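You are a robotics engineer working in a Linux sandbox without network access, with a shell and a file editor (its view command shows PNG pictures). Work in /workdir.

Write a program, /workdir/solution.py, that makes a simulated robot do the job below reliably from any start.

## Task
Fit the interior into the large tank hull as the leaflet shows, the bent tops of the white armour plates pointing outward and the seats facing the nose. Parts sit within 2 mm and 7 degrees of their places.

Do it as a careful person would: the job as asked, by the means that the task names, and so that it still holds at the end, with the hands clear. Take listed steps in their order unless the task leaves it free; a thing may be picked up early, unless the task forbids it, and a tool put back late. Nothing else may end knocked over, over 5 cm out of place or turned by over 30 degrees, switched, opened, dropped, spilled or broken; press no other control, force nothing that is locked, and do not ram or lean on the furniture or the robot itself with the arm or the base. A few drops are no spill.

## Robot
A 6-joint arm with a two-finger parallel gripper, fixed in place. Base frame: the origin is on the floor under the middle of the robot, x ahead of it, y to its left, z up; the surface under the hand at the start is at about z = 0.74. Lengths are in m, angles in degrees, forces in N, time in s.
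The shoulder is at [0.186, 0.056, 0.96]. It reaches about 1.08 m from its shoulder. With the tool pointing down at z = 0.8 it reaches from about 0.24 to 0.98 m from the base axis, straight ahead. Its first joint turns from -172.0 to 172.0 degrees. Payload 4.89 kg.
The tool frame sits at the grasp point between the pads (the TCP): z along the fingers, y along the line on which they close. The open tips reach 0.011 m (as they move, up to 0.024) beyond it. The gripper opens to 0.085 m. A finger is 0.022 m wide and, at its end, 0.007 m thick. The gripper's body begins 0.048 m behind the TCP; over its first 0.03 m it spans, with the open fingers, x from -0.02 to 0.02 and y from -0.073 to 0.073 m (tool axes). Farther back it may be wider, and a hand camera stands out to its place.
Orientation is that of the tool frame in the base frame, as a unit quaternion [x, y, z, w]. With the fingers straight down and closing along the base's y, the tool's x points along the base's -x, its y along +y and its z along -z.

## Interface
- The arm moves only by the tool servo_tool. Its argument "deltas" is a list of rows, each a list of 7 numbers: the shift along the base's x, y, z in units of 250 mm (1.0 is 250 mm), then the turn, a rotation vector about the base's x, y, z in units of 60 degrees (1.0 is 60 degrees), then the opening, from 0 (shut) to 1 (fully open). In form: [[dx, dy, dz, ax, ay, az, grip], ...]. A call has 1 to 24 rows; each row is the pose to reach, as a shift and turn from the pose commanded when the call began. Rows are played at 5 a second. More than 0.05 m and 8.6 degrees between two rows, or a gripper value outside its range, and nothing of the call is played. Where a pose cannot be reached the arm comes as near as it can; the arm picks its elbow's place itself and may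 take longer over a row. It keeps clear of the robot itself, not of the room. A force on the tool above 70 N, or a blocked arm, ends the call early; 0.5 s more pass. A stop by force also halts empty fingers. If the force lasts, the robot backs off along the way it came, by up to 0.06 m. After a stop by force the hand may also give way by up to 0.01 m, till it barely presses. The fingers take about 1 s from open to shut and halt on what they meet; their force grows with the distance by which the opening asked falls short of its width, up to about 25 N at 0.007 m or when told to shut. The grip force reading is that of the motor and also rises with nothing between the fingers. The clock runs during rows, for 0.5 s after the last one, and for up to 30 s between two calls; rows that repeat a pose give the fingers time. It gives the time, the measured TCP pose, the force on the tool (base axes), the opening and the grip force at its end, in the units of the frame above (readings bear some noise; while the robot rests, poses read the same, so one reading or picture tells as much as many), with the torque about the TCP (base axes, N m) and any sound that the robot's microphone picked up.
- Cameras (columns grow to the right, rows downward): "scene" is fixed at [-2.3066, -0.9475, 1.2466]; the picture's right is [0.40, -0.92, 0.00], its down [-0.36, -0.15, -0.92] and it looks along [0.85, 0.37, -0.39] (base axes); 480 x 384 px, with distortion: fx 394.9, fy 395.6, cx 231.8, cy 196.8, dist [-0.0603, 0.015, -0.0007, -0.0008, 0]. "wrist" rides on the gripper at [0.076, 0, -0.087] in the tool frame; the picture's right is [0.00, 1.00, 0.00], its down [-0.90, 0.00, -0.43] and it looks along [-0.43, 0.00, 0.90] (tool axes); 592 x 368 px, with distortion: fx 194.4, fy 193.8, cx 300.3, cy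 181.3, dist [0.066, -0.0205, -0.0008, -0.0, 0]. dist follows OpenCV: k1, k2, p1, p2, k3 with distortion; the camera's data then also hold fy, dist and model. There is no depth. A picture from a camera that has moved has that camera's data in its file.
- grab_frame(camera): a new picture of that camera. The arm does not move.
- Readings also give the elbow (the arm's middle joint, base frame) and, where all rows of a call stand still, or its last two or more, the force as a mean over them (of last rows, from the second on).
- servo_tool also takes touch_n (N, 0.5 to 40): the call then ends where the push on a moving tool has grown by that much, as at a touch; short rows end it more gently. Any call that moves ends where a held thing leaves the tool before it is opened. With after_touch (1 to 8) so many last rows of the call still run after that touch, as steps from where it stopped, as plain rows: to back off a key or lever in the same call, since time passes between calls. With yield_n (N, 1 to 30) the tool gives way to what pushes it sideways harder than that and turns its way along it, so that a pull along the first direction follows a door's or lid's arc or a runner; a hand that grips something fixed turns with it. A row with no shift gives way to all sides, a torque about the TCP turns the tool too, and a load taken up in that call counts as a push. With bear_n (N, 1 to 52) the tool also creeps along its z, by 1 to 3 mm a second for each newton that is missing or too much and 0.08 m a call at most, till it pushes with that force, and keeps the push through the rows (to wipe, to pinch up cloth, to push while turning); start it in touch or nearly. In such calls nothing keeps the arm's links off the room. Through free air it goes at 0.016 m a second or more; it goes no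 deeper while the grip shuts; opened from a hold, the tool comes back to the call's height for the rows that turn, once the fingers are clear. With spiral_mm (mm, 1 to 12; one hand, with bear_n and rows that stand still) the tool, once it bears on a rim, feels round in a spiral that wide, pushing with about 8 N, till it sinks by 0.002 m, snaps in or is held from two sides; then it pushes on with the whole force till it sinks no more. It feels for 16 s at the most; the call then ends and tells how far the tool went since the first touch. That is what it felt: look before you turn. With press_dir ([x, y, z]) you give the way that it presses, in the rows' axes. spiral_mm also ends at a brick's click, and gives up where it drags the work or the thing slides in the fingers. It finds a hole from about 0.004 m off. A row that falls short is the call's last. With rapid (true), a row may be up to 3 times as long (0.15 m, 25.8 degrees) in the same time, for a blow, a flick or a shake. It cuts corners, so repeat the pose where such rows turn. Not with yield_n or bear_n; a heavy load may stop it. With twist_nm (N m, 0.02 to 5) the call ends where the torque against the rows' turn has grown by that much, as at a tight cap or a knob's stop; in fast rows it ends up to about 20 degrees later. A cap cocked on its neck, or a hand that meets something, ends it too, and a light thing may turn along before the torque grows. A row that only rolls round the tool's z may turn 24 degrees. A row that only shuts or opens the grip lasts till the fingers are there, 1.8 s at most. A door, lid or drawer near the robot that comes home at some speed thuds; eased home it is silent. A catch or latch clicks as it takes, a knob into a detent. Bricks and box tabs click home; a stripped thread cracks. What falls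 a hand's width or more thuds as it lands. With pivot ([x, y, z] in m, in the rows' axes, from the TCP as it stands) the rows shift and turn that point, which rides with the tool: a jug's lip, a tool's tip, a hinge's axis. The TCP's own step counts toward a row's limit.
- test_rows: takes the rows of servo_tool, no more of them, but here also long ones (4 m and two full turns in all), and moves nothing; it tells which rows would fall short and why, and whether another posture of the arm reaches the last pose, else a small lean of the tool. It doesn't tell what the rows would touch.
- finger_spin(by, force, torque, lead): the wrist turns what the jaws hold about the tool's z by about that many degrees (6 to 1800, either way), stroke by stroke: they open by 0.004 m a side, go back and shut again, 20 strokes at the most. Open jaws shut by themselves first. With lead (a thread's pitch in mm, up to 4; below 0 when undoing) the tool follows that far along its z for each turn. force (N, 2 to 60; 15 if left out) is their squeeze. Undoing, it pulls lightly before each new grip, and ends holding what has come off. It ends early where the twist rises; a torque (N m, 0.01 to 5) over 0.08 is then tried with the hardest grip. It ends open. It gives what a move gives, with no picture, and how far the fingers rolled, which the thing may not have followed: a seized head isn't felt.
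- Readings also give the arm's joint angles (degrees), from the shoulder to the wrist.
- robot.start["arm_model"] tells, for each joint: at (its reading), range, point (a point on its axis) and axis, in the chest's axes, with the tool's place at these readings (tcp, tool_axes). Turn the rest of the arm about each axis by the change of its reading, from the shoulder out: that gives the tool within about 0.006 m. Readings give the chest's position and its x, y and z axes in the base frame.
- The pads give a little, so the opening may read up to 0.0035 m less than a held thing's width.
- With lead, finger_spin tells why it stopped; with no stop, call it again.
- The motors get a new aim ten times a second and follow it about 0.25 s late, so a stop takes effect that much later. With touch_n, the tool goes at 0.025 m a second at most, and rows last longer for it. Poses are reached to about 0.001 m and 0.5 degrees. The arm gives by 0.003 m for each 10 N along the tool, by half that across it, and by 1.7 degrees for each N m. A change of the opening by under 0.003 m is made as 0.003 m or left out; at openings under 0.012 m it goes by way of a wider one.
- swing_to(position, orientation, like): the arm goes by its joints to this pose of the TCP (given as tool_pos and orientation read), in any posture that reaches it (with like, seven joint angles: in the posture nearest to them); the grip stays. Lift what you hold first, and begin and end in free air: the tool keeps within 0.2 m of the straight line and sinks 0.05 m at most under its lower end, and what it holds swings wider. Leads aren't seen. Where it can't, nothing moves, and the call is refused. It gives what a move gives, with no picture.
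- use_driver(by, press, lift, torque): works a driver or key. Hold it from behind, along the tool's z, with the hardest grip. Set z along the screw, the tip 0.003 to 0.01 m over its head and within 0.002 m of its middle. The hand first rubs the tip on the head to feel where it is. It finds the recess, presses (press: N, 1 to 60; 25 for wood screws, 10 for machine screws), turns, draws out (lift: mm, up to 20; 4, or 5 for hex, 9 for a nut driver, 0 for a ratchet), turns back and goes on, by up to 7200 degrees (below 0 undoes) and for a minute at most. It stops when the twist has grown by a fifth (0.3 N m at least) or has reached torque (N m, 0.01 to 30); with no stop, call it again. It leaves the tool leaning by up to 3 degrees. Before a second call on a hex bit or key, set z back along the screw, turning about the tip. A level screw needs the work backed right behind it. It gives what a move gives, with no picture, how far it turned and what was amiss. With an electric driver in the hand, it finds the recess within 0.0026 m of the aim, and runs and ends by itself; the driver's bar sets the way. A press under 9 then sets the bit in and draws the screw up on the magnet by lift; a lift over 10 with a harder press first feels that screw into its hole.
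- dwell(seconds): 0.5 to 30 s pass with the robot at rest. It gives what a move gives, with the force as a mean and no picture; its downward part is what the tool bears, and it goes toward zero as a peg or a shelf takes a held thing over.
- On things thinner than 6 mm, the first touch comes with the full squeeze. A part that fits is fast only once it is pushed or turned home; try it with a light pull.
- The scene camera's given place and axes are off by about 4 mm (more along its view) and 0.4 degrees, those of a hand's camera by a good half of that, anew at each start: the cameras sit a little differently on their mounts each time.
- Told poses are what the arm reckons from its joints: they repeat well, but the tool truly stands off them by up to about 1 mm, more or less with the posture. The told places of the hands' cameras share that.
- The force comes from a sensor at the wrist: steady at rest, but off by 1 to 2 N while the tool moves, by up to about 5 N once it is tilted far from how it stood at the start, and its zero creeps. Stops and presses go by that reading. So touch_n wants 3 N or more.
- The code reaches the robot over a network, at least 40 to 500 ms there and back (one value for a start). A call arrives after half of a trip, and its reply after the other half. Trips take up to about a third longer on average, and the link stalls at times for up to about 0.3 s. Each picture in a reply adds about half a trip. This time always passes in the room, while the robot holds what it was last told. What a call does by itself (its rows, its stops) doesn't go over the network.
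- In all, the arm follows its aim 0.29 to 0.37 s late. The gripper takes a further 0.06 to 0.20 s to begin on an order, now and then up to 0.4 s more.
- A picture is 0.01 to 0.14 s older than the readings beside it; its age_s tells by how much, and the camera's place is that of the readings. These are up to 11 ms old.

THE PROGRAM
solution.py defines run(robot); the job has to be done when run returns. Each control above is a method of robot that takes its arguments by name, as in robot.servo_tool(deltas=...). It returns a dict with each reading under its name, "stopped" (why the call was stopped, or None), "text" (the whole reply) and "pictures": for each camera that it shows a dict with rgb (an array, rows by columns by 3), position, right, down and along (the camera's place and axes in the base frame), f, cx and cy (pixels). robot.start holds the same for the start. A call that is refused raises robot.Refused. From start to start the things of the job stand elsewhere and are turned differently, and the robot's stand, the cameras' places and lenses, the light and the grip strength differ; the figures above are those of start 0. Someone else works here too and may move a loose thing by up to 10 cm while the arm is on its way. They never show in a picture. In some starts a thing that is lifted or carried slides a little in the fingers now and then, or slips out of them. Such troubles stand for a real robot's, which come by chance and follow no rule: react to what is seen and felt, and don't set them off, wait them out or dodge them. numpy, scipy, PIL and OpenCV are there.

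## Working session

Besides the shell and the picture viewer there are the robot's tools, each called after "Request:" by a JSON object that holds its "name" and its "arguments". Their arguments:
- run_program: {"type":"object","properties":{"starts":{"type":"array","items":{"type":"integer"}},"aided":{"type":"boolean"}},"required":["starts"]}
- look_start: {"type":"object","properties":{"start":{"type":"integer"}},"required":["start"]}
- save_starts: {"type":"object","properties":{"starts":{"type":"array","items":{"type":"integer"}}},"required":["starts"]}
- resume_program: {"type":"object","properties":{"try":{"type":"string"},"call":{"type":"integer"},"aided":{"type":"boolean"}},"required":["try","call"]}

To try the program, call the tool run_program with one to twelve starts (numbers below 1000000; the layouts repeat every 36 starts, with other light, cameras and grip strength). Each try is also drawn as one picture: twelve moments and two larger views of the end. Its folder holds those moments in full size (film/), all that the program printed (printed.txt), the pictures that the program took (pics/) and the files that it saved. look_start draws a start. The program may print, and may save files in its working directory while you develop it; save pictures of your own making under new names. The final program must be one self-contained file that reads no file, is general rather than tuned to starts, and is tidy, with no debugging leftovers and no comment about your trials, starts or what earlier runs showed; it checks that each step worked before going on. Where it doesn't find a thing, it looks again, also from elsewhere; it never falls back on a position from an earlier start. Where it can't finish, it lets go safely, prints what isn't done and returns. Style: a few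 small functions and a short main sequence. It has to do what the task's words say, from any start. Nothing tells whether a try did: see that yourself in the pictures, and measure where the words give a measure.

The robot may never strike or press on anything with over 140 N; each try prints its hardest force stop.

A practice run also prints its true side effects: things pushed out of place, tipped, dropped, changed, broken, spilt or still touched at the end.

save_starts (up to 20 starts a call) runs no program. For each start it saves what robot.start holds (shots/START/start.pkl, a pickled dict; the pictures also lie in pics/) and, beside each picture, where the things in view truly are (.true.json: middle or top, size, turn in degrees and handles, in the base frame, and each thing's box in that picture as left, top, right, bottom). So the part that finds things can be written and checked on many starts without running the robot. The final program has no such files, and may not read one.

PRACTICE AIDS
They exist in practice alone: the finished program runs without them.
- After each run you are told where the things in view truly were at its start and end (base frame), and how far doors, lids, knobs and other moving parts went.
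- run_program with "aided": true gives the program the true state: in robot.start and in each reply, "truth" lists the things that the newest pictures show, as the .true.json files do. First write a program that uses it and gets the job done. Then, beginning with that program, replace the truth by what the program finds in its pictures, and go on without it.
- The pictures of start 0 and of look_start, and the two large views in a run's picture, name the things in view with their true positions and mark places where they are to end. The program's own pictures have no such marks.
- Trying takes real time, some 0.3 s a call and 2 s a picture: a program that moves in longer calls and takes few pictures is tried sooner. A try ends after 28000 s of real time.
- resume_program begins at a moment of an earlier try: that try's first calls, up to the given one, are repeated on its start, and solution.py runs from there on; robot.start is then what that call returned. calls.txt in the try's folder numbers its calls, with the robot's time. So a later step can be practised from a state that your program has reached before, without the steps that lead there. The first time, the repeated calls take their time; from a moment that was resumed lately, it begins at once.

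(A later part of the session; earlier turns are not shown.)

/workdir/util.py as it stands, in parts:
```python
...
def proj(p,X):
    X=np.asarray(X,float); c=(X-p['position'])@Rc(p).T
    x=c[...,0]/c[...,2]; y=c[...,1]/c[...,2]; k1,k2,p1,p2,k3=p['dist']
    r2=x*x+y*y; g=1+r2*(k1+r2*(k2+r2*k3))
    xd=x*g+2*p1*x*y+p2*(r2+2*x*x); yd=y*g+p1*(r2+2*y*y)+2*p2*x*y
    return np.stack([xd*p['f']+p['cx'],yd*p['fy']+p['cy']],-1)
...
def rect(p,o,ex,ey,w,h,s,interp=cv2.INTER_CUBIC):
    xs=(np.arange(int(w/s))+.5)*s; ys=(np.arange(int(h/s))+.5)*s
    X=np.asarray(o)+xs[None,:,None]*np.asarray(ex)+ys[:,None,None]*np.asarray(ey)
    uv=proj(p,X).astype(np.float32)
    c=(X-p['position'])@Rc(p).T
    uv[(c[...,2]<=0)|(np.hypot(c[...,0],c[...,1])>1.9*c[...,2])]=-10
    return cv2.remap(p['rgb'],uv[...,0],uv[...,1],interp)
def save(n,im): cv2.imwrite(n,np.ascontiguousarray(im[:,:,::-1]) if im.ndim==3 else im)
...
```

View /workdir/v/a.png

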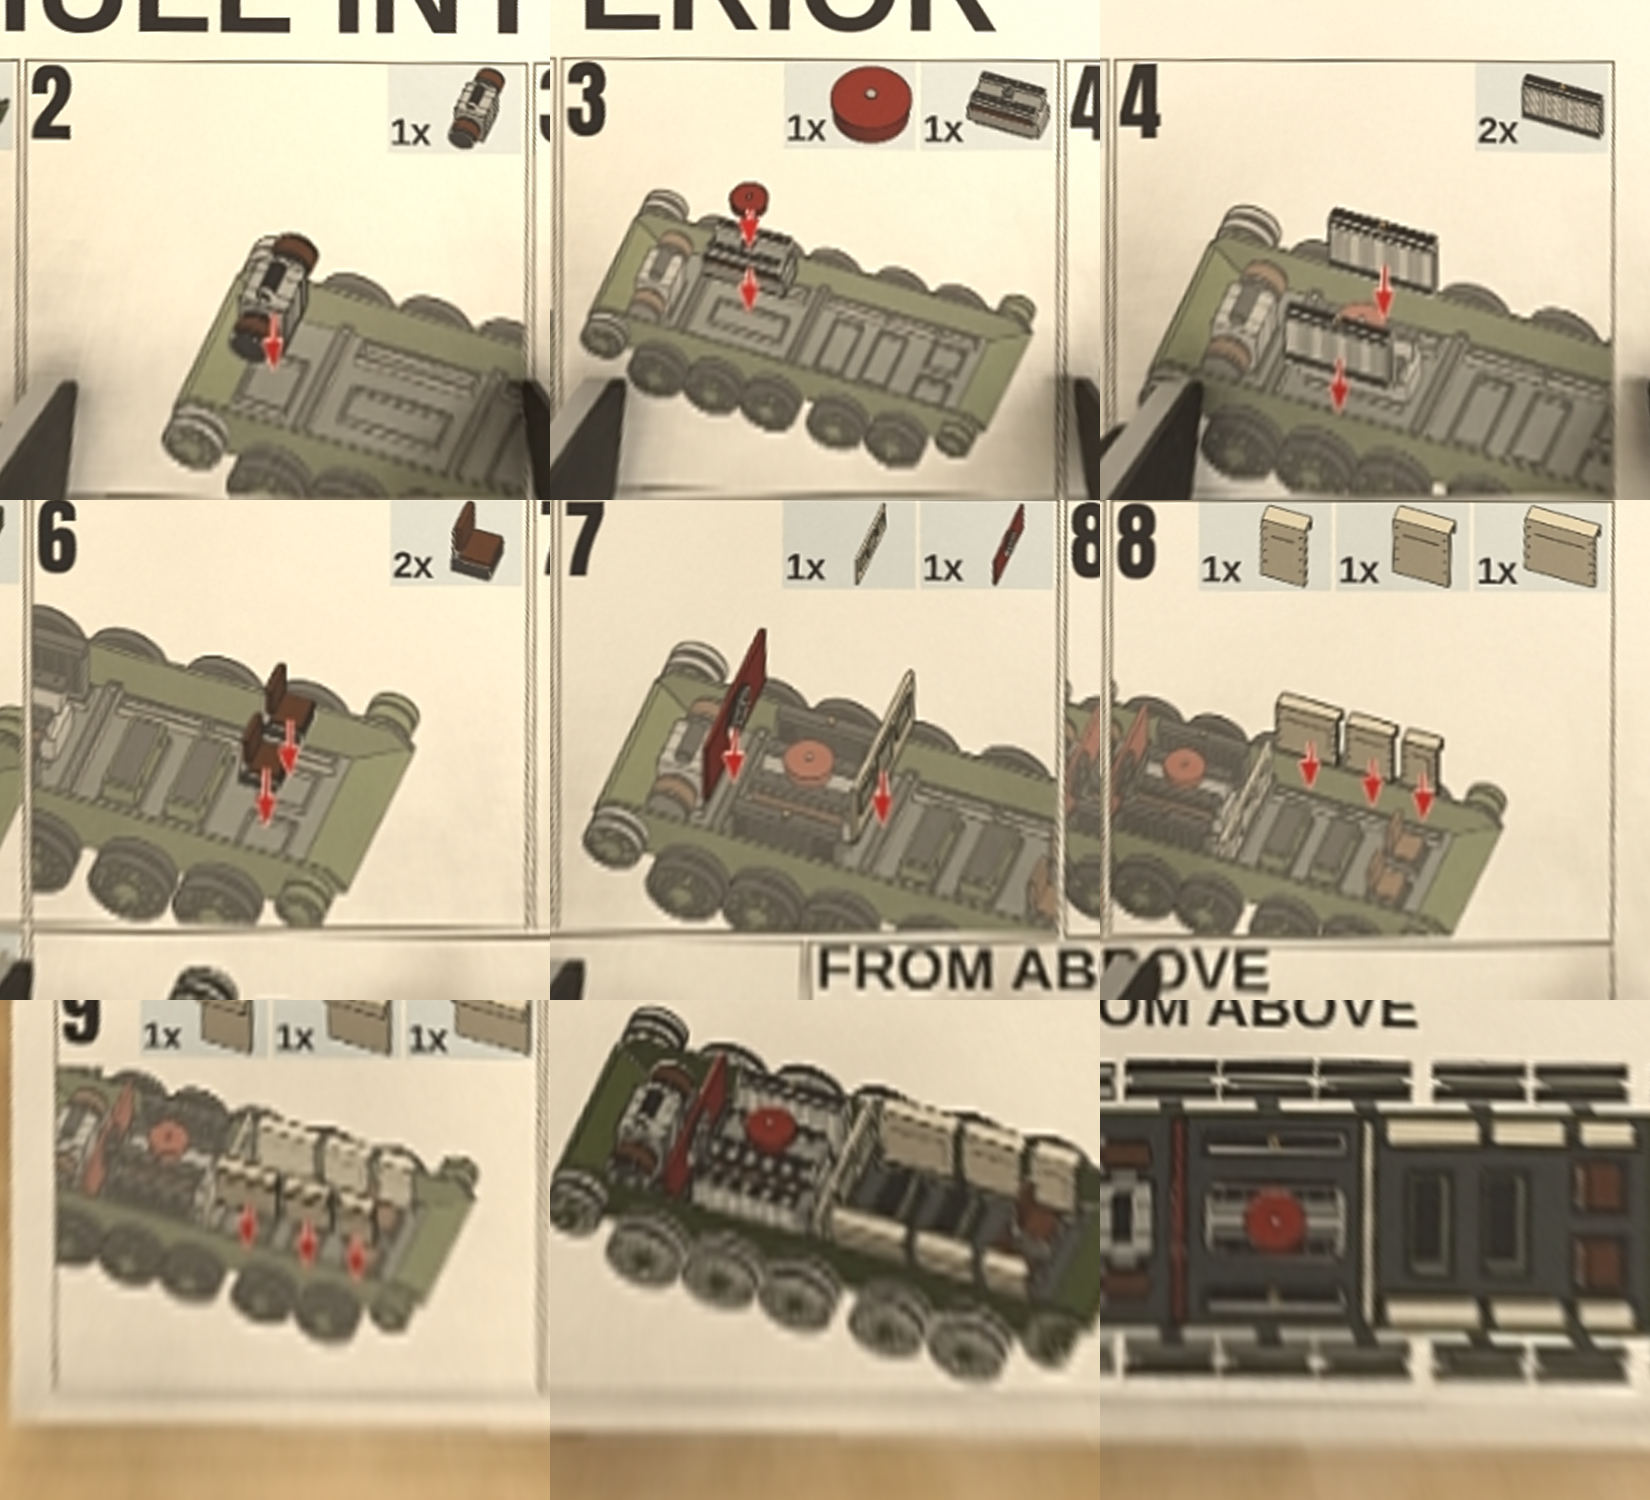

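```bash
cd /workdir; python3 -c "
import json,collections
from util import *
D=collections.defaultdict(list)
for i in range(36):
    d=json.load(open('shots/%d/pics/000_wrist.true.json'%i))['things']
    eb=np.array([x for x in d if x['name']=='engine bulkhead'][0]['centre'])
    for x in d:
        if 'tilt' not in x: print(i,x); continue
        c=np.array(x['centre'])-eb
        D[x['name']].append((x['tilt'],i,round(float(-(c@U)+0.245)*1000),round(float(c@V+0.025)*1000),round(x['foot_top_z'][1]*1000)-740))
for k,v in D.items():
    if 'bulk' in k or 'radi' in k or 'long' in k or 'hull' in k: print(k,len(v),set((a[0],a[2],a[3]) for a in v));continue
    print(k,len(v)); print('  ',' '.join('%d:s%d(%d,%d,%d)'%a for a in sorted(v)))
"
```

```text
8 {'name': 'duster', 'centre': [-0.022, -1.056, 0.756], 'corners': [[-0.086, -0.98, 0.743], [-0.122, -1.06, 0.76], [0.0, -1.162, 0.743], [0.102, -1.076, 0.742]], 'top_z': 0.801, 'own_corners': [[-0.108, -1.06, 0.741], [-0.086, -0.98, 0.743], [0.052, -1.104, 0.741], [-0.025, -1.151, 0.741]], 'lies_open': 0.27, 'box': [99, 112, 196, 218]}
model gearbox 36
   0:s0(-395,-179,60) 0:s2(-336,-66,60) 0:s4(-336,-32,60) 0:s5(-300,-137,60) 0:s6(-366,-36,60) 0:s7(-300,-137,60) 0:s8(-349,-152,60) 0:s9(-300,-137,60) 0:s11(-396,-126,60) 0:s12(-299,-137,60) 0:s13(-310,-70,60) 0:s14(-299,-136,60) 0:s15(-306,-168,60) 0:s16(-394,-94,60) 0:s18(-362,-165,60) 0:s19(-347,-175,60) 0:s20(-275,-146,60) 0:s21(-346,-170,60) 0:s22(-374,-174,60) 0:s23(-391,-143,60) 0:s24(-35,-189,60) 0:s25(-255,-113,60) 0:s26(-333,-155,60) 0:s27(-261,-185,60) 0:s29(-299,-170,60) 0:s30(-246,-91,60) 0:s31(-274,-177,60) 0:s32(-270,-95,60) 0:s33(-255,-106,60) 0:s35(-276,-157,60) 12:s1(-337,-215,65) 14:s28(-311,-210,68) 16:s17(-376,-211,68) 25:s10(-287,-210,74) 90:s3(-394,-237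,34) 90:s34(-454,15,34)
model engine 36
   0:s0(-338,-88,69) 0:s2(-377,-172,69) 0:s3(-389,-122,69) 0:s4(-385,-130,69) 0:s6(-286,120,61) 0:s7(-376,-94,69) 0:s8(-336,-45,69) 0:s9(-369,-71,69) 0:s10(-385,-168,69) 0:s11(-335,-44,69) 0:s12(-393,-163,69) 0:s14(-391,-137,69) 0:s16(-382,-179,69) 0:s17(-391,-56,69) 0:s18(-336,-45,69) 0:s19(-352,-88,69) 0:s20(-367,-85,69) 0:s21(-376,-51,69) 0:s22(-381,-41,69) 0:s23(-335,-46,69) 0:s24(-375,-48,69) 0:s27(-335,-44,69) 0:s28(-393,-40,69) 0:s30(-384,-123,69) 0:s32(-379,-133,69) 0:s34(-393,-119,69) 10:s13(-418,-48,74) 11:s5(-418,-108,74) 12:s31(-418,-126,74) 12:s33(-413,-90,74) 12:s35(-415,-80,75) 13:s1(-53,-209,76) 74:s15(-452,-69,52) 74:s25(-454,-58,52) 74:s26(-449,-56,52) 74:s29(-443,-78,52)
round air cleaner 23
   0:s0(208,-126,21) 0:s6(242,-165,21) 0:s8(367,-126,21) 0:s11(377,-189,21) 0:s13(298,-162,21) 0:s14(373,-128,21) 0:s18(-5,-189,21) 0:s19(341,-132,21) 0:s20(302,-178,21) 0:s21(198,-192,21) 0:s23(382,-191,21) 0:s24(256,-180,21) 0:s27(263,-163,21) 0:s28(157,-184,21) 0:s29(69,-193,21) 0:s30(55,-191,21) 16:s1(133,-210,22) 16:s26(71,-210,22) 17:s10(326,-208,23) 24:s5(294,-201,27) 29:s25(338,-199,29) 29:s33(190,-198,30) 31:s22(324,-198,31)
fan bulkhead 35 {(0, -245, 26), (0, -246, 25), (0, -245, 24), (0, -244, 25)}
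engine bulkhead 36 {(0, 245, 25)}
model radiator 68 {(0, -336, 21), (0, -335, 21), (0, -336, 75), (0, -335, 74), (0, -335, 22), (0, -334, 21), (0, -335, 76), (0, -334, 75)}
floor locker 69
   0:s0(449,62,21) 0:s1(452,-89,21) 0:s2(386,-49,29) 0:s2(459,-87,21) 0:s3(374,-75,29) 0:s3(459,-21,21) 0:s4(453,-13,21) 0:s4(457,90,21) 0:s5(278,-42,29) 0:s6(278,-78,29) 0:s6(369,91,29) 0:s7(290,86,29) 0:s7(321,-42,29) 0:s8(280,38,29) 0:s9(307,4,29) 0:s10(294,-119,29) 0:s10(427,-68,21) 0:s11(300,80,29) 0:s11(444,-2,21) 0:s12(456,39,21) 0:s13(362,-115,29) 0:s13(368,90,29) 0:s14(455,-65,21) 0:s14(456,18,21) 0:s15(459,48,21) 0:s16(372,94,29) 0:s17(314,84,29) 0:s17(439,55,21) 0:s18(390,95,29) 0:s18(455,-117,21) 0:s19(312,-41,29) 0:s20(328,-13,29) 0:s21(453,21,21) 0:s22(229,-95,29) 0:s22(311,87,29) 0:s24(296,0,29) 0:s24(449,-58,21) 0:s25(448,-104,21) 0:s26(446,-87,21) 0:s27(300,-85,29) 0:s27(440,-43,21) 0:s28(389,-105,29) 0:s30(371,-63,29) 0:s30(439,99,21) 0:s31(346,50,29) 0:s31(444,-116,21) 0:s32(374,-109,29) 0:s33(234,-116,29) 0:s33(331,-108,29) 0:s34(365,87,29) 0:s34(386,-73,29) 0:s35(439,-91,21) 9:s28(426,8,29) 10:s5(422,-23,30) 11:s0(389,120,32) 11:s1(417,82,32) 11:s8(340,120,32) 11:s19(420,-54,30) 11:s20(334,121,32) 12:s23(411,-31,33) 13:s9(323,118,32) 13:s21(391,115,33) 13:s25(305,116,33) 13:s26(378,118,32) 14:s12(407,109,34) 14:s15(400,112,34) 26:s23(421,98,28) 30:s35(417,95,29) 90:s32(326,129,22)
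crew seat 64
   0:s0(297,-1,52) 0:s0(449,-99,44) 0:s1(333,-90,52) 0:s1(459,12,44) 0:s2(311,-89,52) 0:s2(458,4,44) 0:s3(439,54,44) 0:s4(341,101,52) 0:s4(357,43,52) 0:s5(441,58,44) 0:s6(427,-99,44) 0:s6(459,-29,44) 0:s7(315,24,52) 0:s8(319,31,52) 0:s8(439,96,44) 0:s9(455,96,44) 0:s10(298,-37,52) 0:s11(232,-91,52) 0:s11(365,-29,52) 0:s12(330,-26,52) 0:s12(430,-73,44) 0:s13(384,-21,52) 0:s13(440,-32,44) 0:s14(280,13,52) 0:s14(447,116,44) 0:s15(252,-88,52) 0:s15(306,-30,52) 0:s16(380,-58,52) 0:s17(376,10,52) 0:s17(388,-88,52) 0:s18(298,65,52) 0:s18(386,32,52) 0:s19(292,33,52) 0:s19(416,63,44) 0:s20(441,47,44) 0:s20(447,-63,44) 0:s21(290,-27,52) 0:s22(335,-15,52) 0:s22(385,-116,52) 0:s23(244,-83,52) 0:s23(268,125,44) 0:s24(340,64,52) 0:s25(291,-31,52) 0:s26(360,58,52) 0:s27(453,90,44) 0:s27(454,15,44) 0:s28(393,89,52) 0:s28(457,-74,44) 0:s30(442,-109,44) 0:s30(461,29,44) 0:s31(304,-100,52) 0:s31(322,-20,52) 0:s32(339,-24,52) 0:s32(391,-34,52) 0:s33(307,97,52) 0:s33(442,-77,44) 0:s35(282,0,52) 0:s35(354,-29,52) 23:s3(340,121,50) 90:s5(429,-115,26) 90:s10(314,136,26) 90:s16(244,132,26) 90:s24(434,108,26) 90:s25(342,146,26)
long inner armour plate 69 {(4, -191, -159), (4, -189, -159), (5, -191, -159), (5, 39, -147), (5, 40, -146), (4, -190, -160), (8, 40, -152), (4, 41, -147), (4, 40, -148), (5, 41, -147), (5, -191, -160), (4, 39, -147), (5, -190, -160), (4, 40, -146)}
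medium inner armour plate 69
   1:s31(145,-168,64) 22:s16(-142,-105,61) 56:s22(84,-129,42) 63:s10(58,-117,37) 63:s28(-54,-117,37) 66:s3(-31,-140,34) 74:s8(202,-174,34) 78:s0(-205,60,23) 78:s2(-99,-195,23) 79:s10(-155,-111,30) 81:s6(20,-207,25) 82:s18(155,-154,36) 83:s5(28,-209,24) 90:s0(172,-196,21) 90:s1(206,-195,21) 90:s1(273,-175,21) 90:s2(35,-188,21) 90:s4(268,-149,21) 90:s5(162,-183,21) 90:s7(236,-178,21) 90:s9(130,-155,22) 90:s9(352,-145,21) 90:s11(309,-184,21) 90:s13(242,-181,21) 90:s14(-249,-60,21) 90:s14(153,-125,21) 90:s17(-19,-181,21) 90:s17(51,-182,21) 90:s20(-71,-191,21) 90:s21(-109,-186,21) 90:s22(78,-196,21) 90:s23(-188,-186,21) 90:s24(-279,-124,21) 90:s25(-353,-194,21) 90:s25(290,-134,21) 90:s27(-353,-191,21) 90:s28(-184,-204,24) 90:s29(-63,-191,21) 90:s29(5,-196,21) 90:s30(-249,-175,21) 90:s30(194,-149,22) 90:s32(-12,-184,21) 90:s33(325,-192,21) 90:s34(-43,-155,22) 90:s35(123,-190,21) 91:s4(35,-208,23) 91:s19(227,-201,26) 91:s26(138,-170,23) 92:s26(-20,-202,25) 93:s31(52,-198,28) 94:s6(-33,-199,27) 95:s23(74,-211,24) 95:s24(43,-199,27) 96:s20(157,-208,24) 96:s35(-39,-198,27) 97:s3(-149,-209,24) 97:s13(-94,-203,26) 97:s34(-116,-212,24) 98:s18(-89,-198,28) 99:s15(-2,-212,24) 99:s21(-164,-203,26) 100:s15(280,-211,24) 100:s19(-203,-206,25) 102:s11(-29,-201,26) 103:s12(31,-198,28) 105:s12(-106,-198,28) 105:s16(-71,-143,40) 105:s32(200,-197,28) 107:s7(-191,-195,29)
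short inner armour plate 47
   66:s14(87,-141,34) 66:s17(91,-138,35) 79:s26(-212,-208,24) 80:s11(16,-203,26) 80:s19(-34,-206,25) 83:s9(17,-203,25) 89:s20(42,-191,13) 90:s0(-223,-126,21) 90:s1(-362,-128,21) 90:s3(241,-149,21) 90:s5(-340,-189,21) 90:s6(-362,-173,21) 90:s7(-351,-164,21) 90:s7(-60,-136,22) 90:s9(-266,-130,21) 90:s12(-254,-140,21) 90:s15(-46,-123,21) 90:s16(-278,-165,21) 90:s17(-65,136,13) 90:s18(123,-119,21) 90:s21(-238,-59,21) 90:s21(-28,-181,21) 90:s22(-280,-160,21) 90:s23(-105,-193,21) 90:s24(-68,-128,21) 90:s25(-52,-122,21) 90:s27(-147,-190,21) 90:s28(-242,-164,21) 90:s30(-327,-15,21) 90:s31(-350,-28,21) 90:s31(276,-173,21) 90:s32(-178,-122,21) 90:s32(224,-121,21) 90:s34(-208,-68,21) 90:s35(-227,-70,21) 90:s35(363,-178,21) 95:s18(-161,-208,23) 96:s33(-147,-203,25) 98:s15(103,-210,24) 98:s33(367,-206,25) 100:s2(86,-210,23) 100:s4(-147,-210,24) 101:s27(181,-203,26) 102:s10(-217,-203,26) 102:s12(323,-202,26) 103:s4(154,-131,34) 104:s13(174,-202,26)
large tank hull 3 {(0, 0, 0), (0, 1, 0)}
hull project board 1 {(0, 0, -45)}
```

```bash
cd /workdir; cat > solution.py <<'EOF'
import pickle, time
import numpy as np
from scipy.spatial.transform import Rotation as Rot

def run(robot):
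    def look(yaw,tilt):
        return Rot.from_euler('z',yaw,degrees=True)*Rot.from_euler('y',-tilt,degrees=True)*Rot.from_quat([0,1,0,0])
    u=np.array([1,1,0])/2**.5; v=np.array([1,-1,0])/2**.5; z=np.array([0,0,1.])
    log=[]
    def go(p,R):
        try:
            r=robot.swing_to(position=p.tolist(),orientation=R.as_quat().tolist())
        except robot.Refused as e:
            print('refused',e); return
        return r
    def shot(tag):
        t=time.time()
        robot.dwell(seconds=0.5)
        r=robot.grab_frame(camera='wrist'); r['tag']=tag; log.append(r)
    r=robot.servo_tool(deltas=[[0,0,0.01,0,0,0,1]])
    print(r['text'],r['pictures'].keys())
    H=np.array([0.445,-0.516,0])
    def orbit(tag,c,yaws,zt=0.85,tilt=0,back=0.035):
        for y in yaws:
            R=look(y,tilt); d=np.array([np.cos(np.radians(y)),np.sin(np.radians(y)),0])
            p=np.array([c[0],c[1],zt])+d*back
            go(p+0.04*z,R); go(p,R); shot(tag); go(p+0.04*z,R)
    go(H+1.0*z-0.1*v,look(-45,0))
    for a in (0.11,0.0,-0.09):
        orbit('hull',H+a*u,(-45,-135,45,135) if a else (135,45,-135,-45),0.845,back=0.04)
    for tag,c,zt in (('gear',(0.598,-0.11),0.825),('engine',(0.622,-0.215),0.835),('plate',(0.49,-0.269),0.835),('racks',(0.37,-0.38),0.835),('clean',(0.2,-0.55),0.80),('short',(0.076,-0.675),0.785),('seat',(0.058,-0.764),0.81),('locker',(0.172,-0.877),0.79),('radi',(0.69,-0.32),0.835),('bulk',(0.27,-0.71),0.835)):
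        orbit(tag,c,(-135,-45,45,135),zt,back=0.0)
    pickle.dump(log,open('log.pkl','wb'))
EOF
```

```text
(no output)
```

Request:
{"name": "run_program", "arguments": {"starts": [0], "aided": true}}

```text
start 0: the program ran to its end; ended at 365 s after 262 calls; force stops 0; side effects: none; picture: runs/006_start0/film.png
truly, at the start (base frame, m): model gearbox middle [0.598, -0.11, 0.774], turned 137.0 degrees; model engine middle [0.622, -0.215, 0.778], turned 18.0 degrees; round air cleaner middle [0.209, -0.574, 0.754], turned -161.0 degrees; fan bulkhead middle [0.636, -0.361, 0.775], turned -135.0 degrees; engine bulkhead middle [0.29, -0.707, 0.775], turned -135.0 degrees; model radiator middle [0.697, -0.294, 0.776], turned -135.0 degrees; floor locker middle [0.256, -0.876, 0.756], turned 82.0 degrees; crew seat middle [0.058, -0.764, 0.762], turned 178.0 degrees; long inner armour plate middle [0.467, -0.269, 0.776], turned 45.0 degrees; medium inner armour plate middle [0.185, -0.499, 0.754], turned 104.0 degrees; short inner armour plate middle [0.514, -0.269, 0.754], turned 153.0 degrees; model radiator middle [0.735, -0.332, 0.776], turned -135.0 degrees; floor locker middle [0.172, -0.877, 0.75], turned 58.0 degrees; crew seat middle [0.235, -0.725, 0.77], turned 176.0 degrees; long inner armour plate middle [0.314, -0.441, 0.776], turned -135.0 degrees; medium inner armour plate middle [0.633, -0.413, 0.751], turned 148.0 degrees
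truly, at the end (base frame, m): model gearbox middle [0.598, -0.11, 0.774], turned 137.0 degrees; model engine middle [0.622, -0.215, 0.778], turned 18.0 degrees; round air cleaner middle [0.209, -0.574, 0.754], turned -161.0 degrees; engine bulkhead middle [0.29, -0.707, 0.775], turned -135.0 degrees; floor locker middle [0.256, -0.876, 0.756], turned 82.0 degrees; crew seat middle [0.009, -0.78, 0.762], turned 178.0 degrees; long inner armour plate middle [0.467, -0.269, 0.776], turned 45.0 degrees; medium inner armour plate middle [0.185, -0.499, 0.754], turned 104.0 degrees; floor locker middle [0.172, -0.877, 0.75], turned 58.0 degrees; crew seat middle [0.235, -0.725, 0.77], turned 176.0 degrees; long inner armour plate middle [0.314, -0.441, 0.776], turned -135.0 degrees; short inner armour plate middle [0.076, -0.675, 0.754], turned 9.0 degrees; large tank hull middle [0.445, -0.516, 0.783], turned -135.0 degrees; hull leaflet middle [0.57, -0.735, 0.873], turned -132.0 degrees; hull project board middle [0.414, -0.484, 0.75], turned -135.0 degrees; duster middle [0.014, -1.02, 0.756], its own corners [[-0.073, -1.025, 0.741], [-0.051, -0.945, 0.743], [0.088, -1.068, 0.741], [0.011, -1.116, 0.741]], 27% lying open
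time_s: 0.9
tool_pos: [0.3535, -0.3302, 1.064]
orientation: [0.0, 1.0, 0.0, 0.0]
force: [0.0, 0.0, -0.2]
torque: [0.0, 0.0, 0.0]
opening: 0.0851
grip_force: 0.0
joint angles: [-66.0, -8.7, 0.0, 109.6, 100.9, 90.0, -66.0]
elbow: [0.0402, 0.0611, 1.3801]
joints allow a turn about the tool's z of: [240.0, -110.0]
chest position: [-0.0, -0.0002, 0.96]
chest axes: [[1.0, 0.0, 0.0], [0.0, 1.0, 0.0], [0.0, 0.0, 1.0]] dict_keys([])
```

```bash
cd /workdir; cat > t.py <<'EOF'
from util import *
L=pickle.load(open('runs/006_start0/log.pkl','rb'))
def grid(idx,n=2,s=1.5,crop=(0,260,0,592)):
    ims=[L[i]['pictures']['wrist']['rgb'][crop[0]:crop[1],crop[2]:crop[3]] for i in idx]
    return cv2.resize(np.vstack([np.hstack(ims[i:i+n]) for i in range(0,len(ims),n)]),None,fx=s,fy=s,interpolation=cv2.INTER_CUBIC)
if __name__=='__main__':
    print([ (i,l['tag']) for i,l in enumerate(L)])
    save('v/a.png',grid(range(12),3,1))
EOF
python3 t.py
```

```text
[(0, 'hull'), (1, 'hull'), (2, 'hull'), (3, 'hull'), (4, 'hull'), (5, 'hull'), (6, 'hull'), (7, 'hull'), (8, 'hull'), (9, 'hull'), (10, 'hull'), (11, 'hull'), (12, 'gear'), (13, 'gear'), (14, 'gear'), (15, 'gear'), (16, 'engine'), (17, 'engine'), (18, 'engine'), (19, 'engine'), (20, 'plate'), (21, 'plate'), (22, 'plate'), (23, 'plate'), (24, 'racks'), (25, 'racks'), (26, 'racks'), (27, 'racks'), (28, 'clean'), (29, 'clean'), (30, 'clean'), (31, 'clean'), (32, 'short'), (33, 'short'), (34, 'short'), (35, 'short'), (36, 'seat'), (37, 'seat'), (38, 'seat'), (39, 'seat'), (40, 'locker'), (41, 'locker'), (42, 'locker'), (43, 'locker'), (44, 'radi'), (45, 'radi'), (46, 'radi'), (47, 'radi'), (48, 'bulk'), (49, 'bulk'), (50, 'bulk'), (51, 'bulk')]
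```

View /workdir/v/a.png

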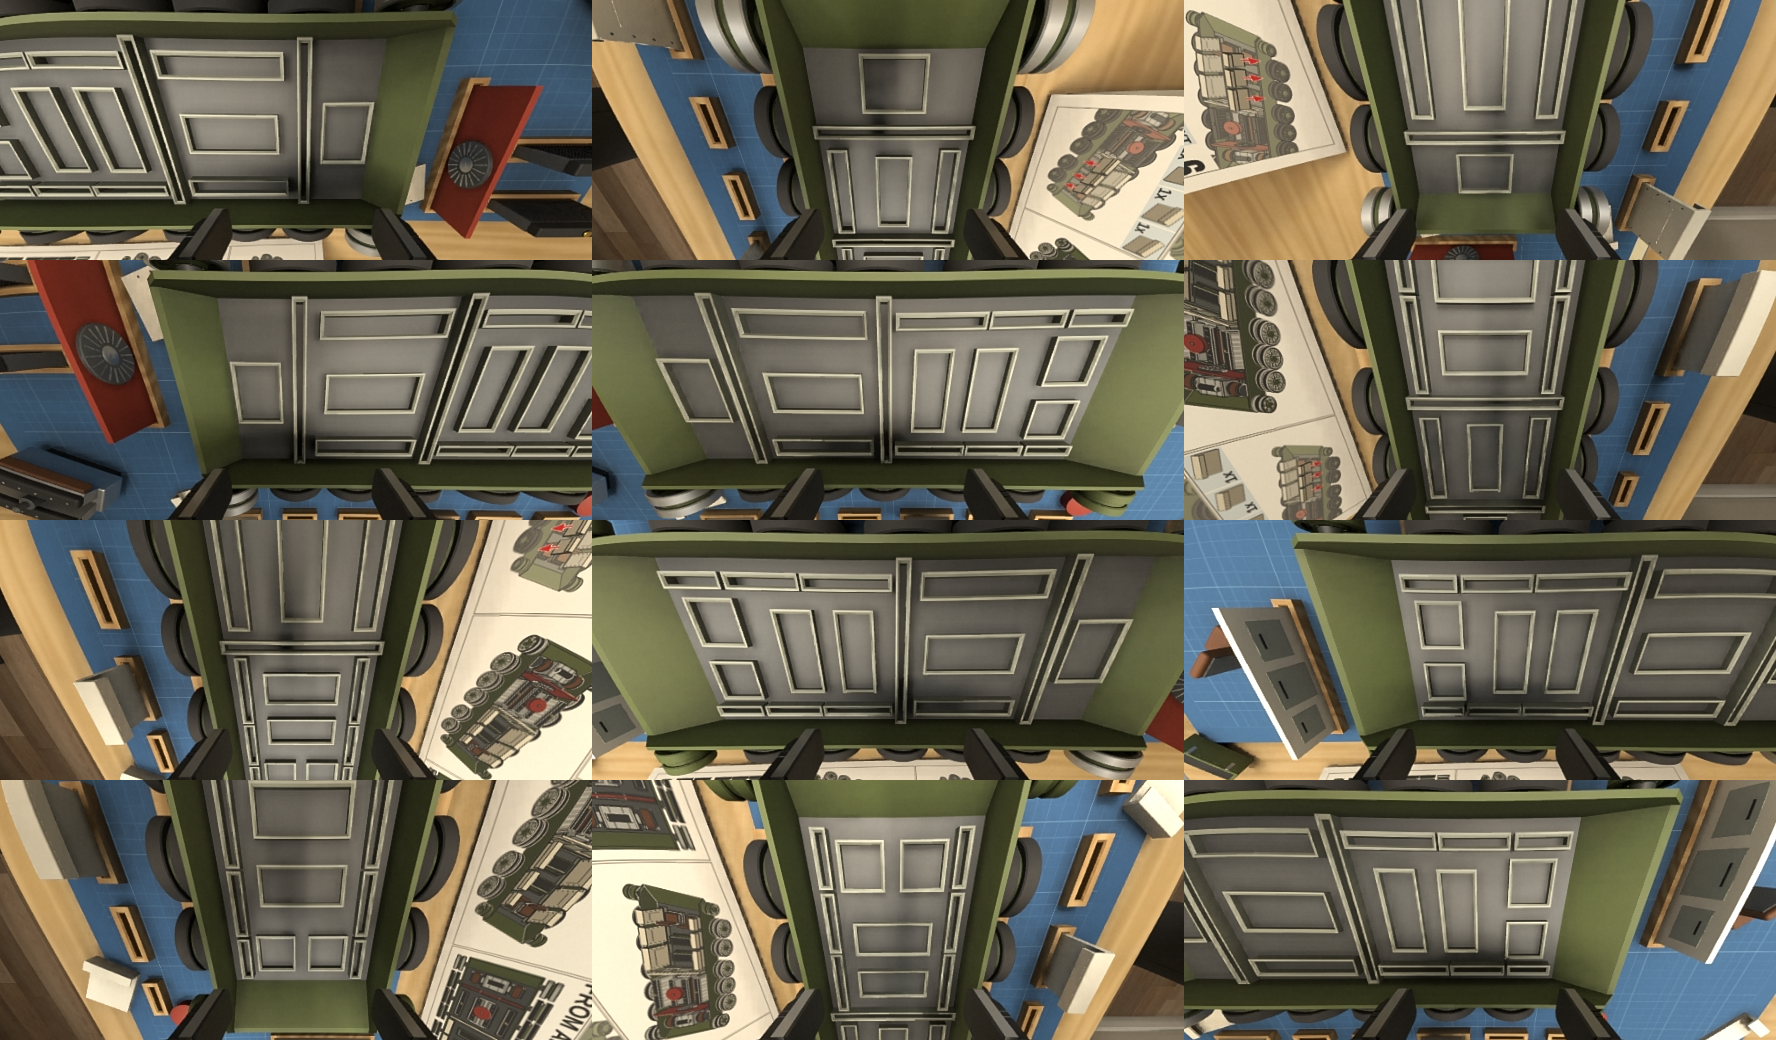

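```bash
cd /workdir; cat > t2.py <<'EOF'
from util import *
import sys
L=pickle.load(open('runs/006_start0/log.pkl','rb'))
PIC=[l['pictures']['wrist'] for l in L]
def zoom(p,c,size=0.06,n=430,gain=1.0):
    c=np.array(c); d=c-p['position']; d/=np.linalg.norm(d)
    ex=np.cross(d,Z); 
    if np.linalg.norm(ex)<0.1: ex=np.array(p['right'])-d*(d@p['right'])
    ex/=np.linalg.norm(ex); ey=np.cross(d,ex)
    im=rect(p,c-size*(ex+ey),ex,ey,2*size+1e-9,2*size+1e-9,2*size/n)
    return np.clip(255*(im/255.)**(1/gain),0,255).astype(np.uint8)
def best(c,k):
    o=[]
    for i,p in enumerate(PIC):
        uv=proj(p,c); dd=(np.array(c)-p['position'])
        if dd@p['along']>0.03 and 30<uv[0]<560 and 20<uv[1]<200: o.append((dd@p['along'],i))
    return [i for _,i in sorted(o)[:k]]
def sheet(items,k=4):
    return np.vstack([np.hstack([zoom(PIC[i],c,s,gain=g) for i in (best(c,k)*k)[:k]]) for c,s,g in items])
if __name__=='__main__':
    g=(0.598,-0.11,0.774); e=(0.622,-0.215,0.778)
    a=np.hstack([zoom(PIC[i],g,0.06,gain=1.5) for i in (12,13,14,15)])
    b=np.hstack([zoom(PIC[i],e,0.06,gain=1.5) for i in (16,17,18,19)])
    c=np.hstack([zoom(PIC[i],e,0.06,gain=1.5) for i in (12,13,20,21)])
    d=np.hstack([zoom(PIC[i],g,0.06,gain=1.5) for i in (16,17,18,19)])
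    save('v/a.png',np.vstack([a,d,b,c]))
EOF
python3 t2.py
```

```text
(no output)
```

View /workdir/v/a.png

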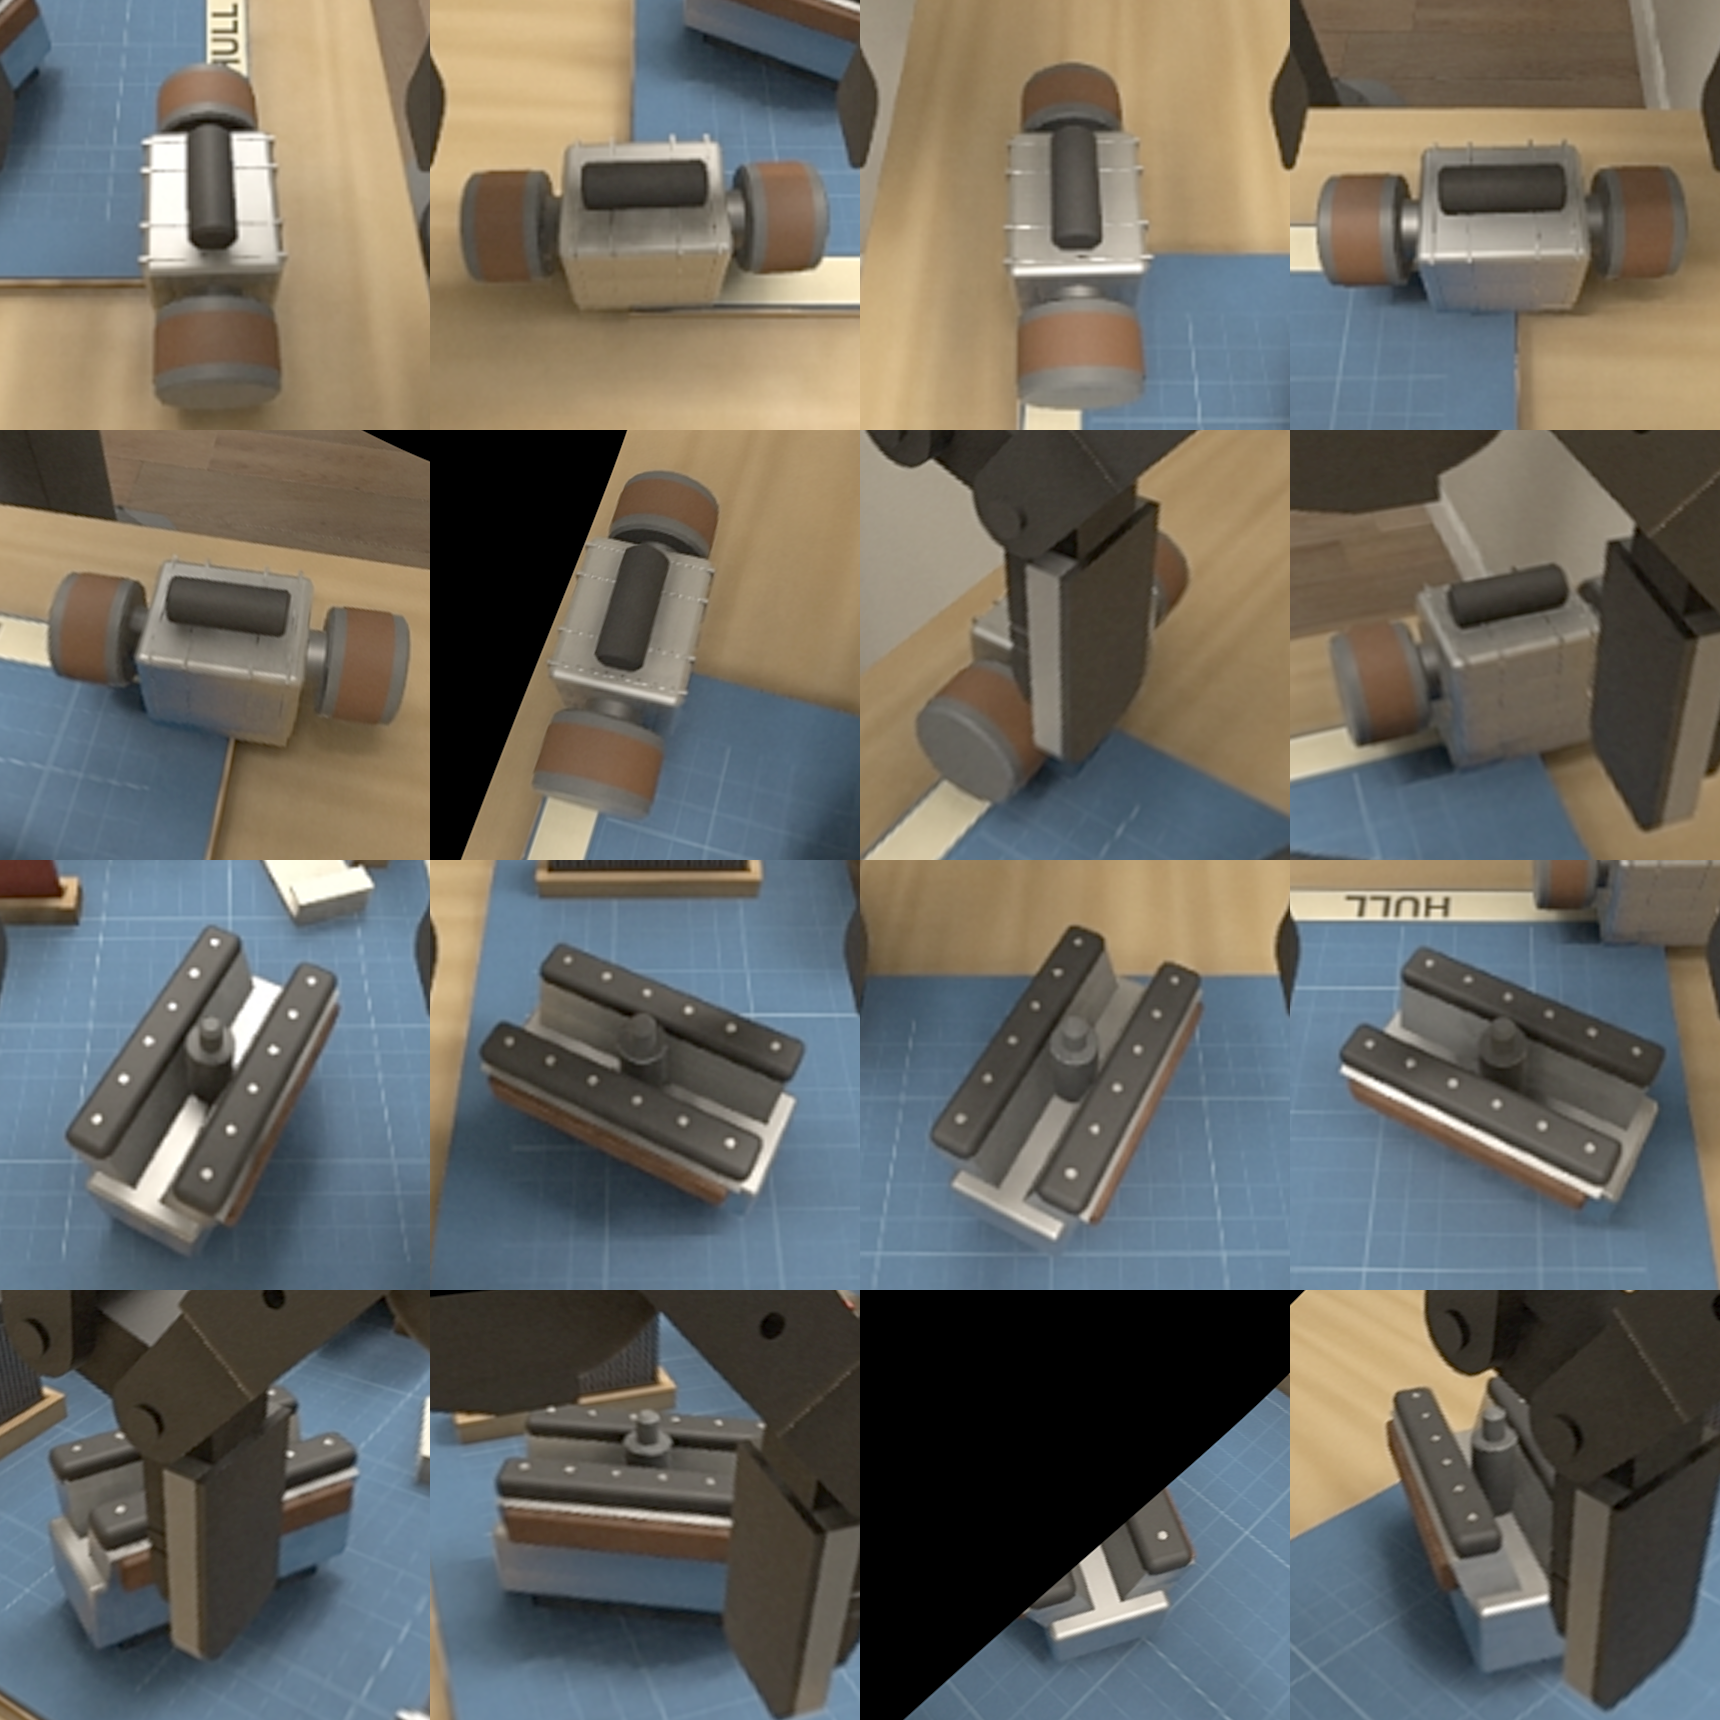

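```bash
cd /workdir; python3 -c "
from t2 import *
z=lambda idx,c,s,g=1.0:np.hstack([zoom(PIC[i],c,s,n=330,gain=g) for i in idx])
save('v/a.png',np.vstack([z((32,33,34,35,36),(0.076,-0.675,0.754),0.04,0.8),z((36,37,38,39,40),(0.058,-0.764,0.762),0.035,1.3),z((40,41,42,43,36),(0.172,-0.877,0.75),0.04,1.3),z((28,29,30,31,10),(0.205,-0.56,0.754),0.04),z((24,25,26,27,28),(0.314,-0.441,0.776),0.045)]))
"
```

```text
(no output)
```

View /workdir/v/a.png

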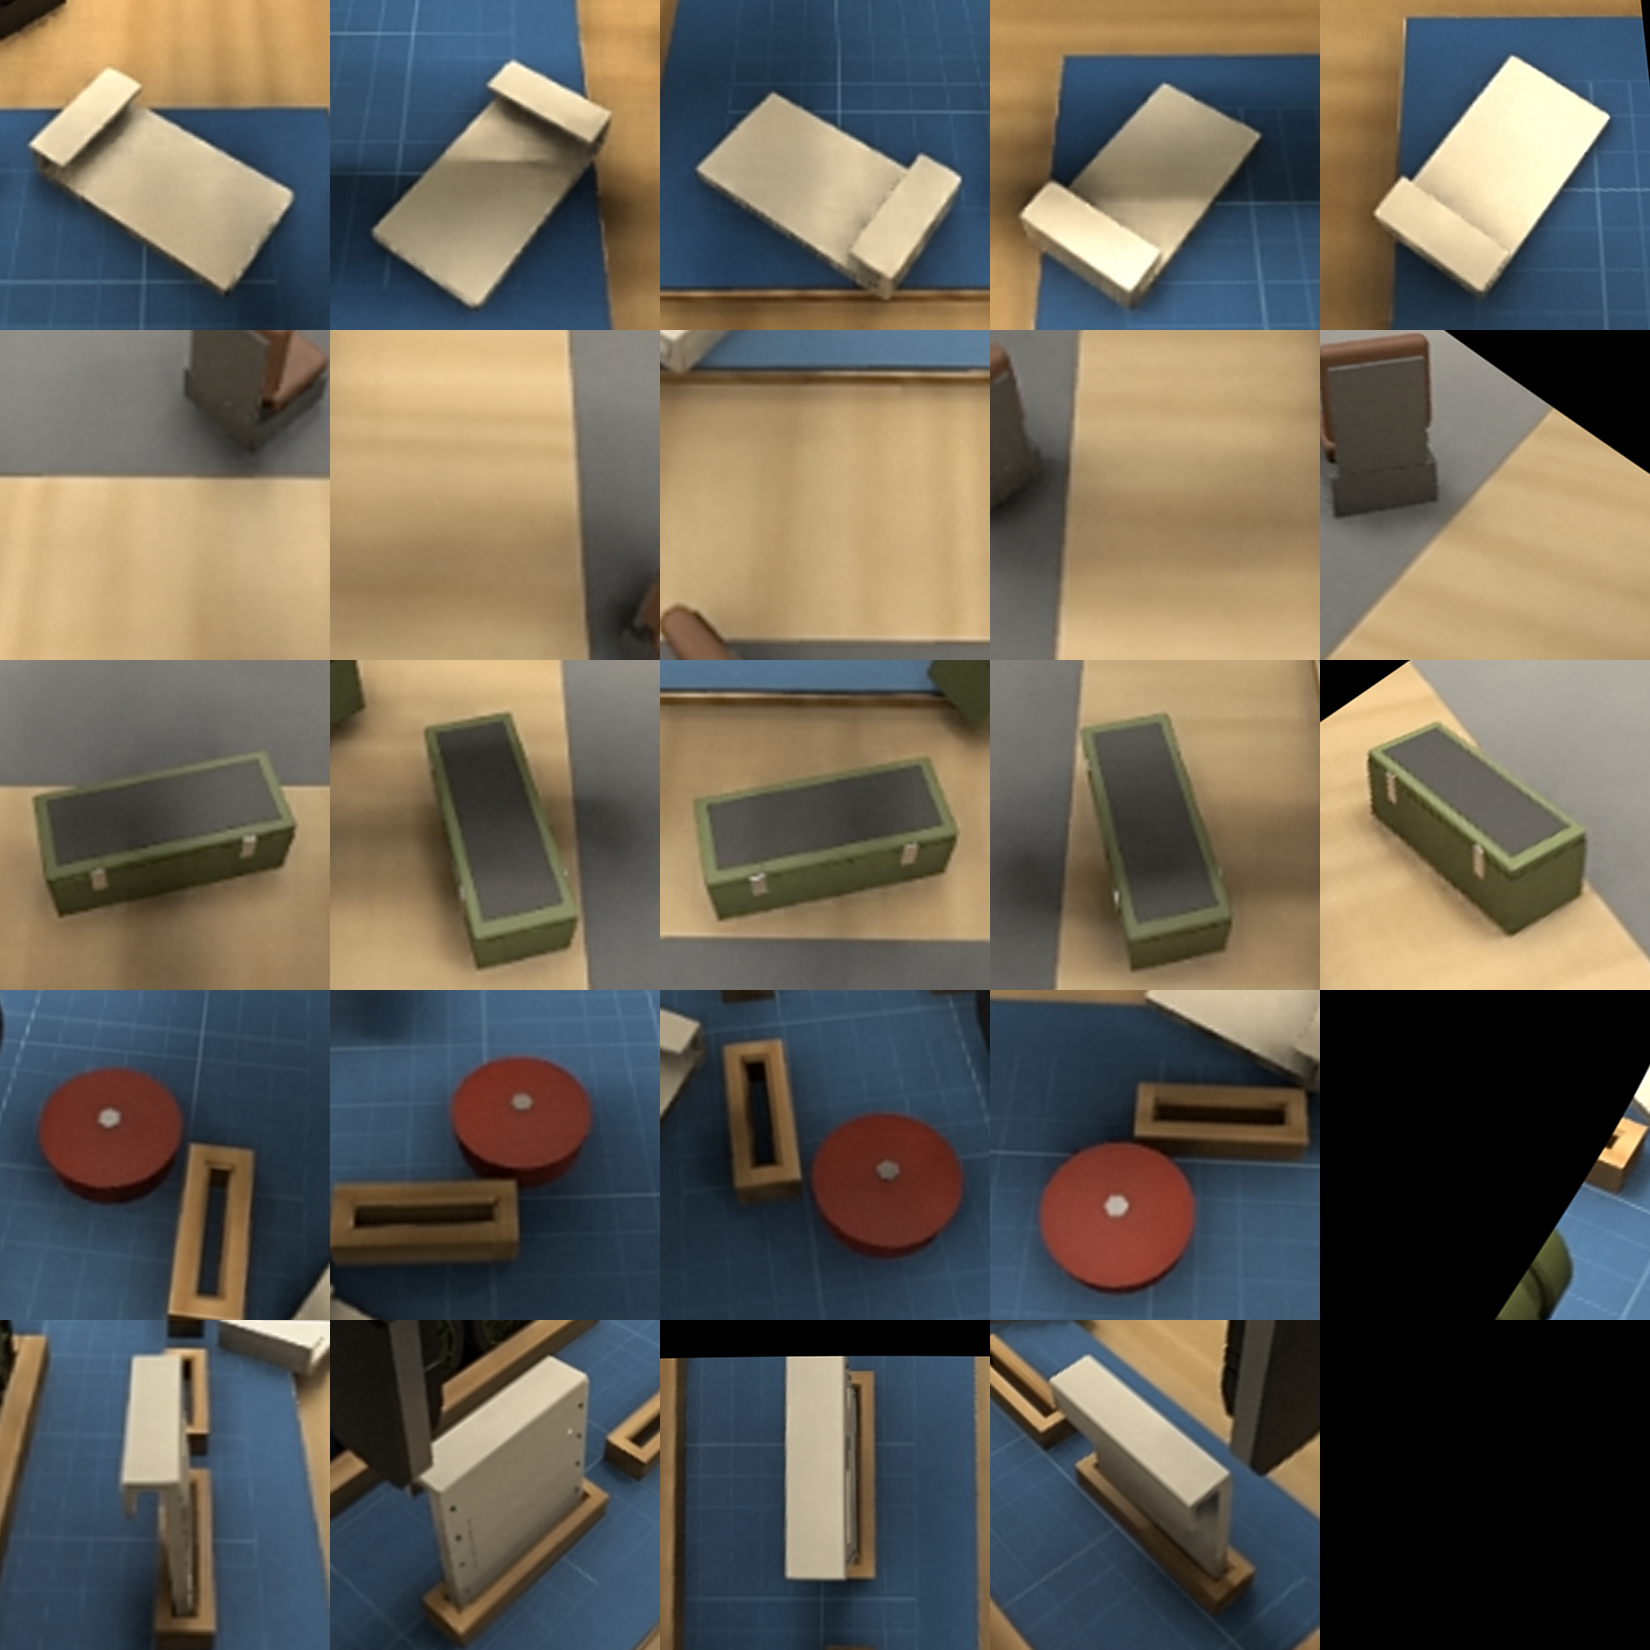

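```bash
cd /workdir; cat > t3.py <<'EOF'
from t2 import *
H=np.array([0.445,-0.516,0.748]); HX=-U; HY=V
def W(p): p=np.asarray(p,float)/1000; return H+p[...,0,None]*HX+p[...,1,None]*HY+p[...,2,None]*Z
def ortho(p,x0,x1,y0,y1,z,s=0.2):
    return rect(p,W([x0,y1,z]),HX,-HY,(x1-x0)/1000+1e-9,(y1-y0)/1000+1e-9,s/1000)
def ticks(im,x0,x1,y0,y1,s,step=10):
    im=im.copy()
    for x in range(int(np.ceil(x0/step))*step,int(x1),step):
        c=int((x-x0)/s); cv2.line(im,(c,0),(c,12),(255,255,0),1); cv2.putText(im,str(x),(c-12,24),0,0.38,(255,255,0),1)
    for y in range(int(np.ceil(y0/step))*step,int(y1),step):
        c=int((y1-y)/s); cv2.line(im,(0,c),(12,c),(255,255,0),1); cv2.putText(im,str(y),(13,c+4),0,0.38,(255,255,0),1)
    return im
if __name__=='__main__':
    from scipy.ndimage import gaussian_filter as gf
    for z in range(14,34,2):
        o=[ortho(PIC[i],-100,60,-50,50,z,0.5).astype(float).mean(2) for i in (0,7,3,4)]
        o=[a-gf(a,6) for a in o]
        print(z,[round(np.corrcoef(o[a].ravel(),o[b].ravel())[0,1],2) for a,b in((0,1),(2,3),(1,3))])
    save('v/a.png',np.vstack([ticks(ortho(PIC[i],-170,170,-65,65,22),-170,170,-65,65,0.2) for i in (7,4)]))
EOF
python3 t3.py
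```

```text
14 [np.float64(0.24), np.float64(0.35), np.float64(0.29)]
16 [np.float64(0.17), np.float64(0.24), np.float64(0.41)]
18 [np.float64(0.19), np.float64(0.24), np.float64(0.45)]
20 [np.float64(0.25), np.float64(0.31), np.float64(0.36)]
22 [np.float64(0.28), np.float64(0.34), np.float64(0.2)]
24 [np.float64(0.3), np.float64(0.35), np.float64(0.07)]
26 [np.float64(0.41), np.float64(0.46), np.float64(0.09)]
28 [np.float64(0.29), np.float64(0.4), np.float64(0.15)]
30 [np.float64(0.18), np.float64(0.24), np.float64(0.15)]
32 [np.float64(0.25), np.float64(0.27), np.float64(0.18)]
```

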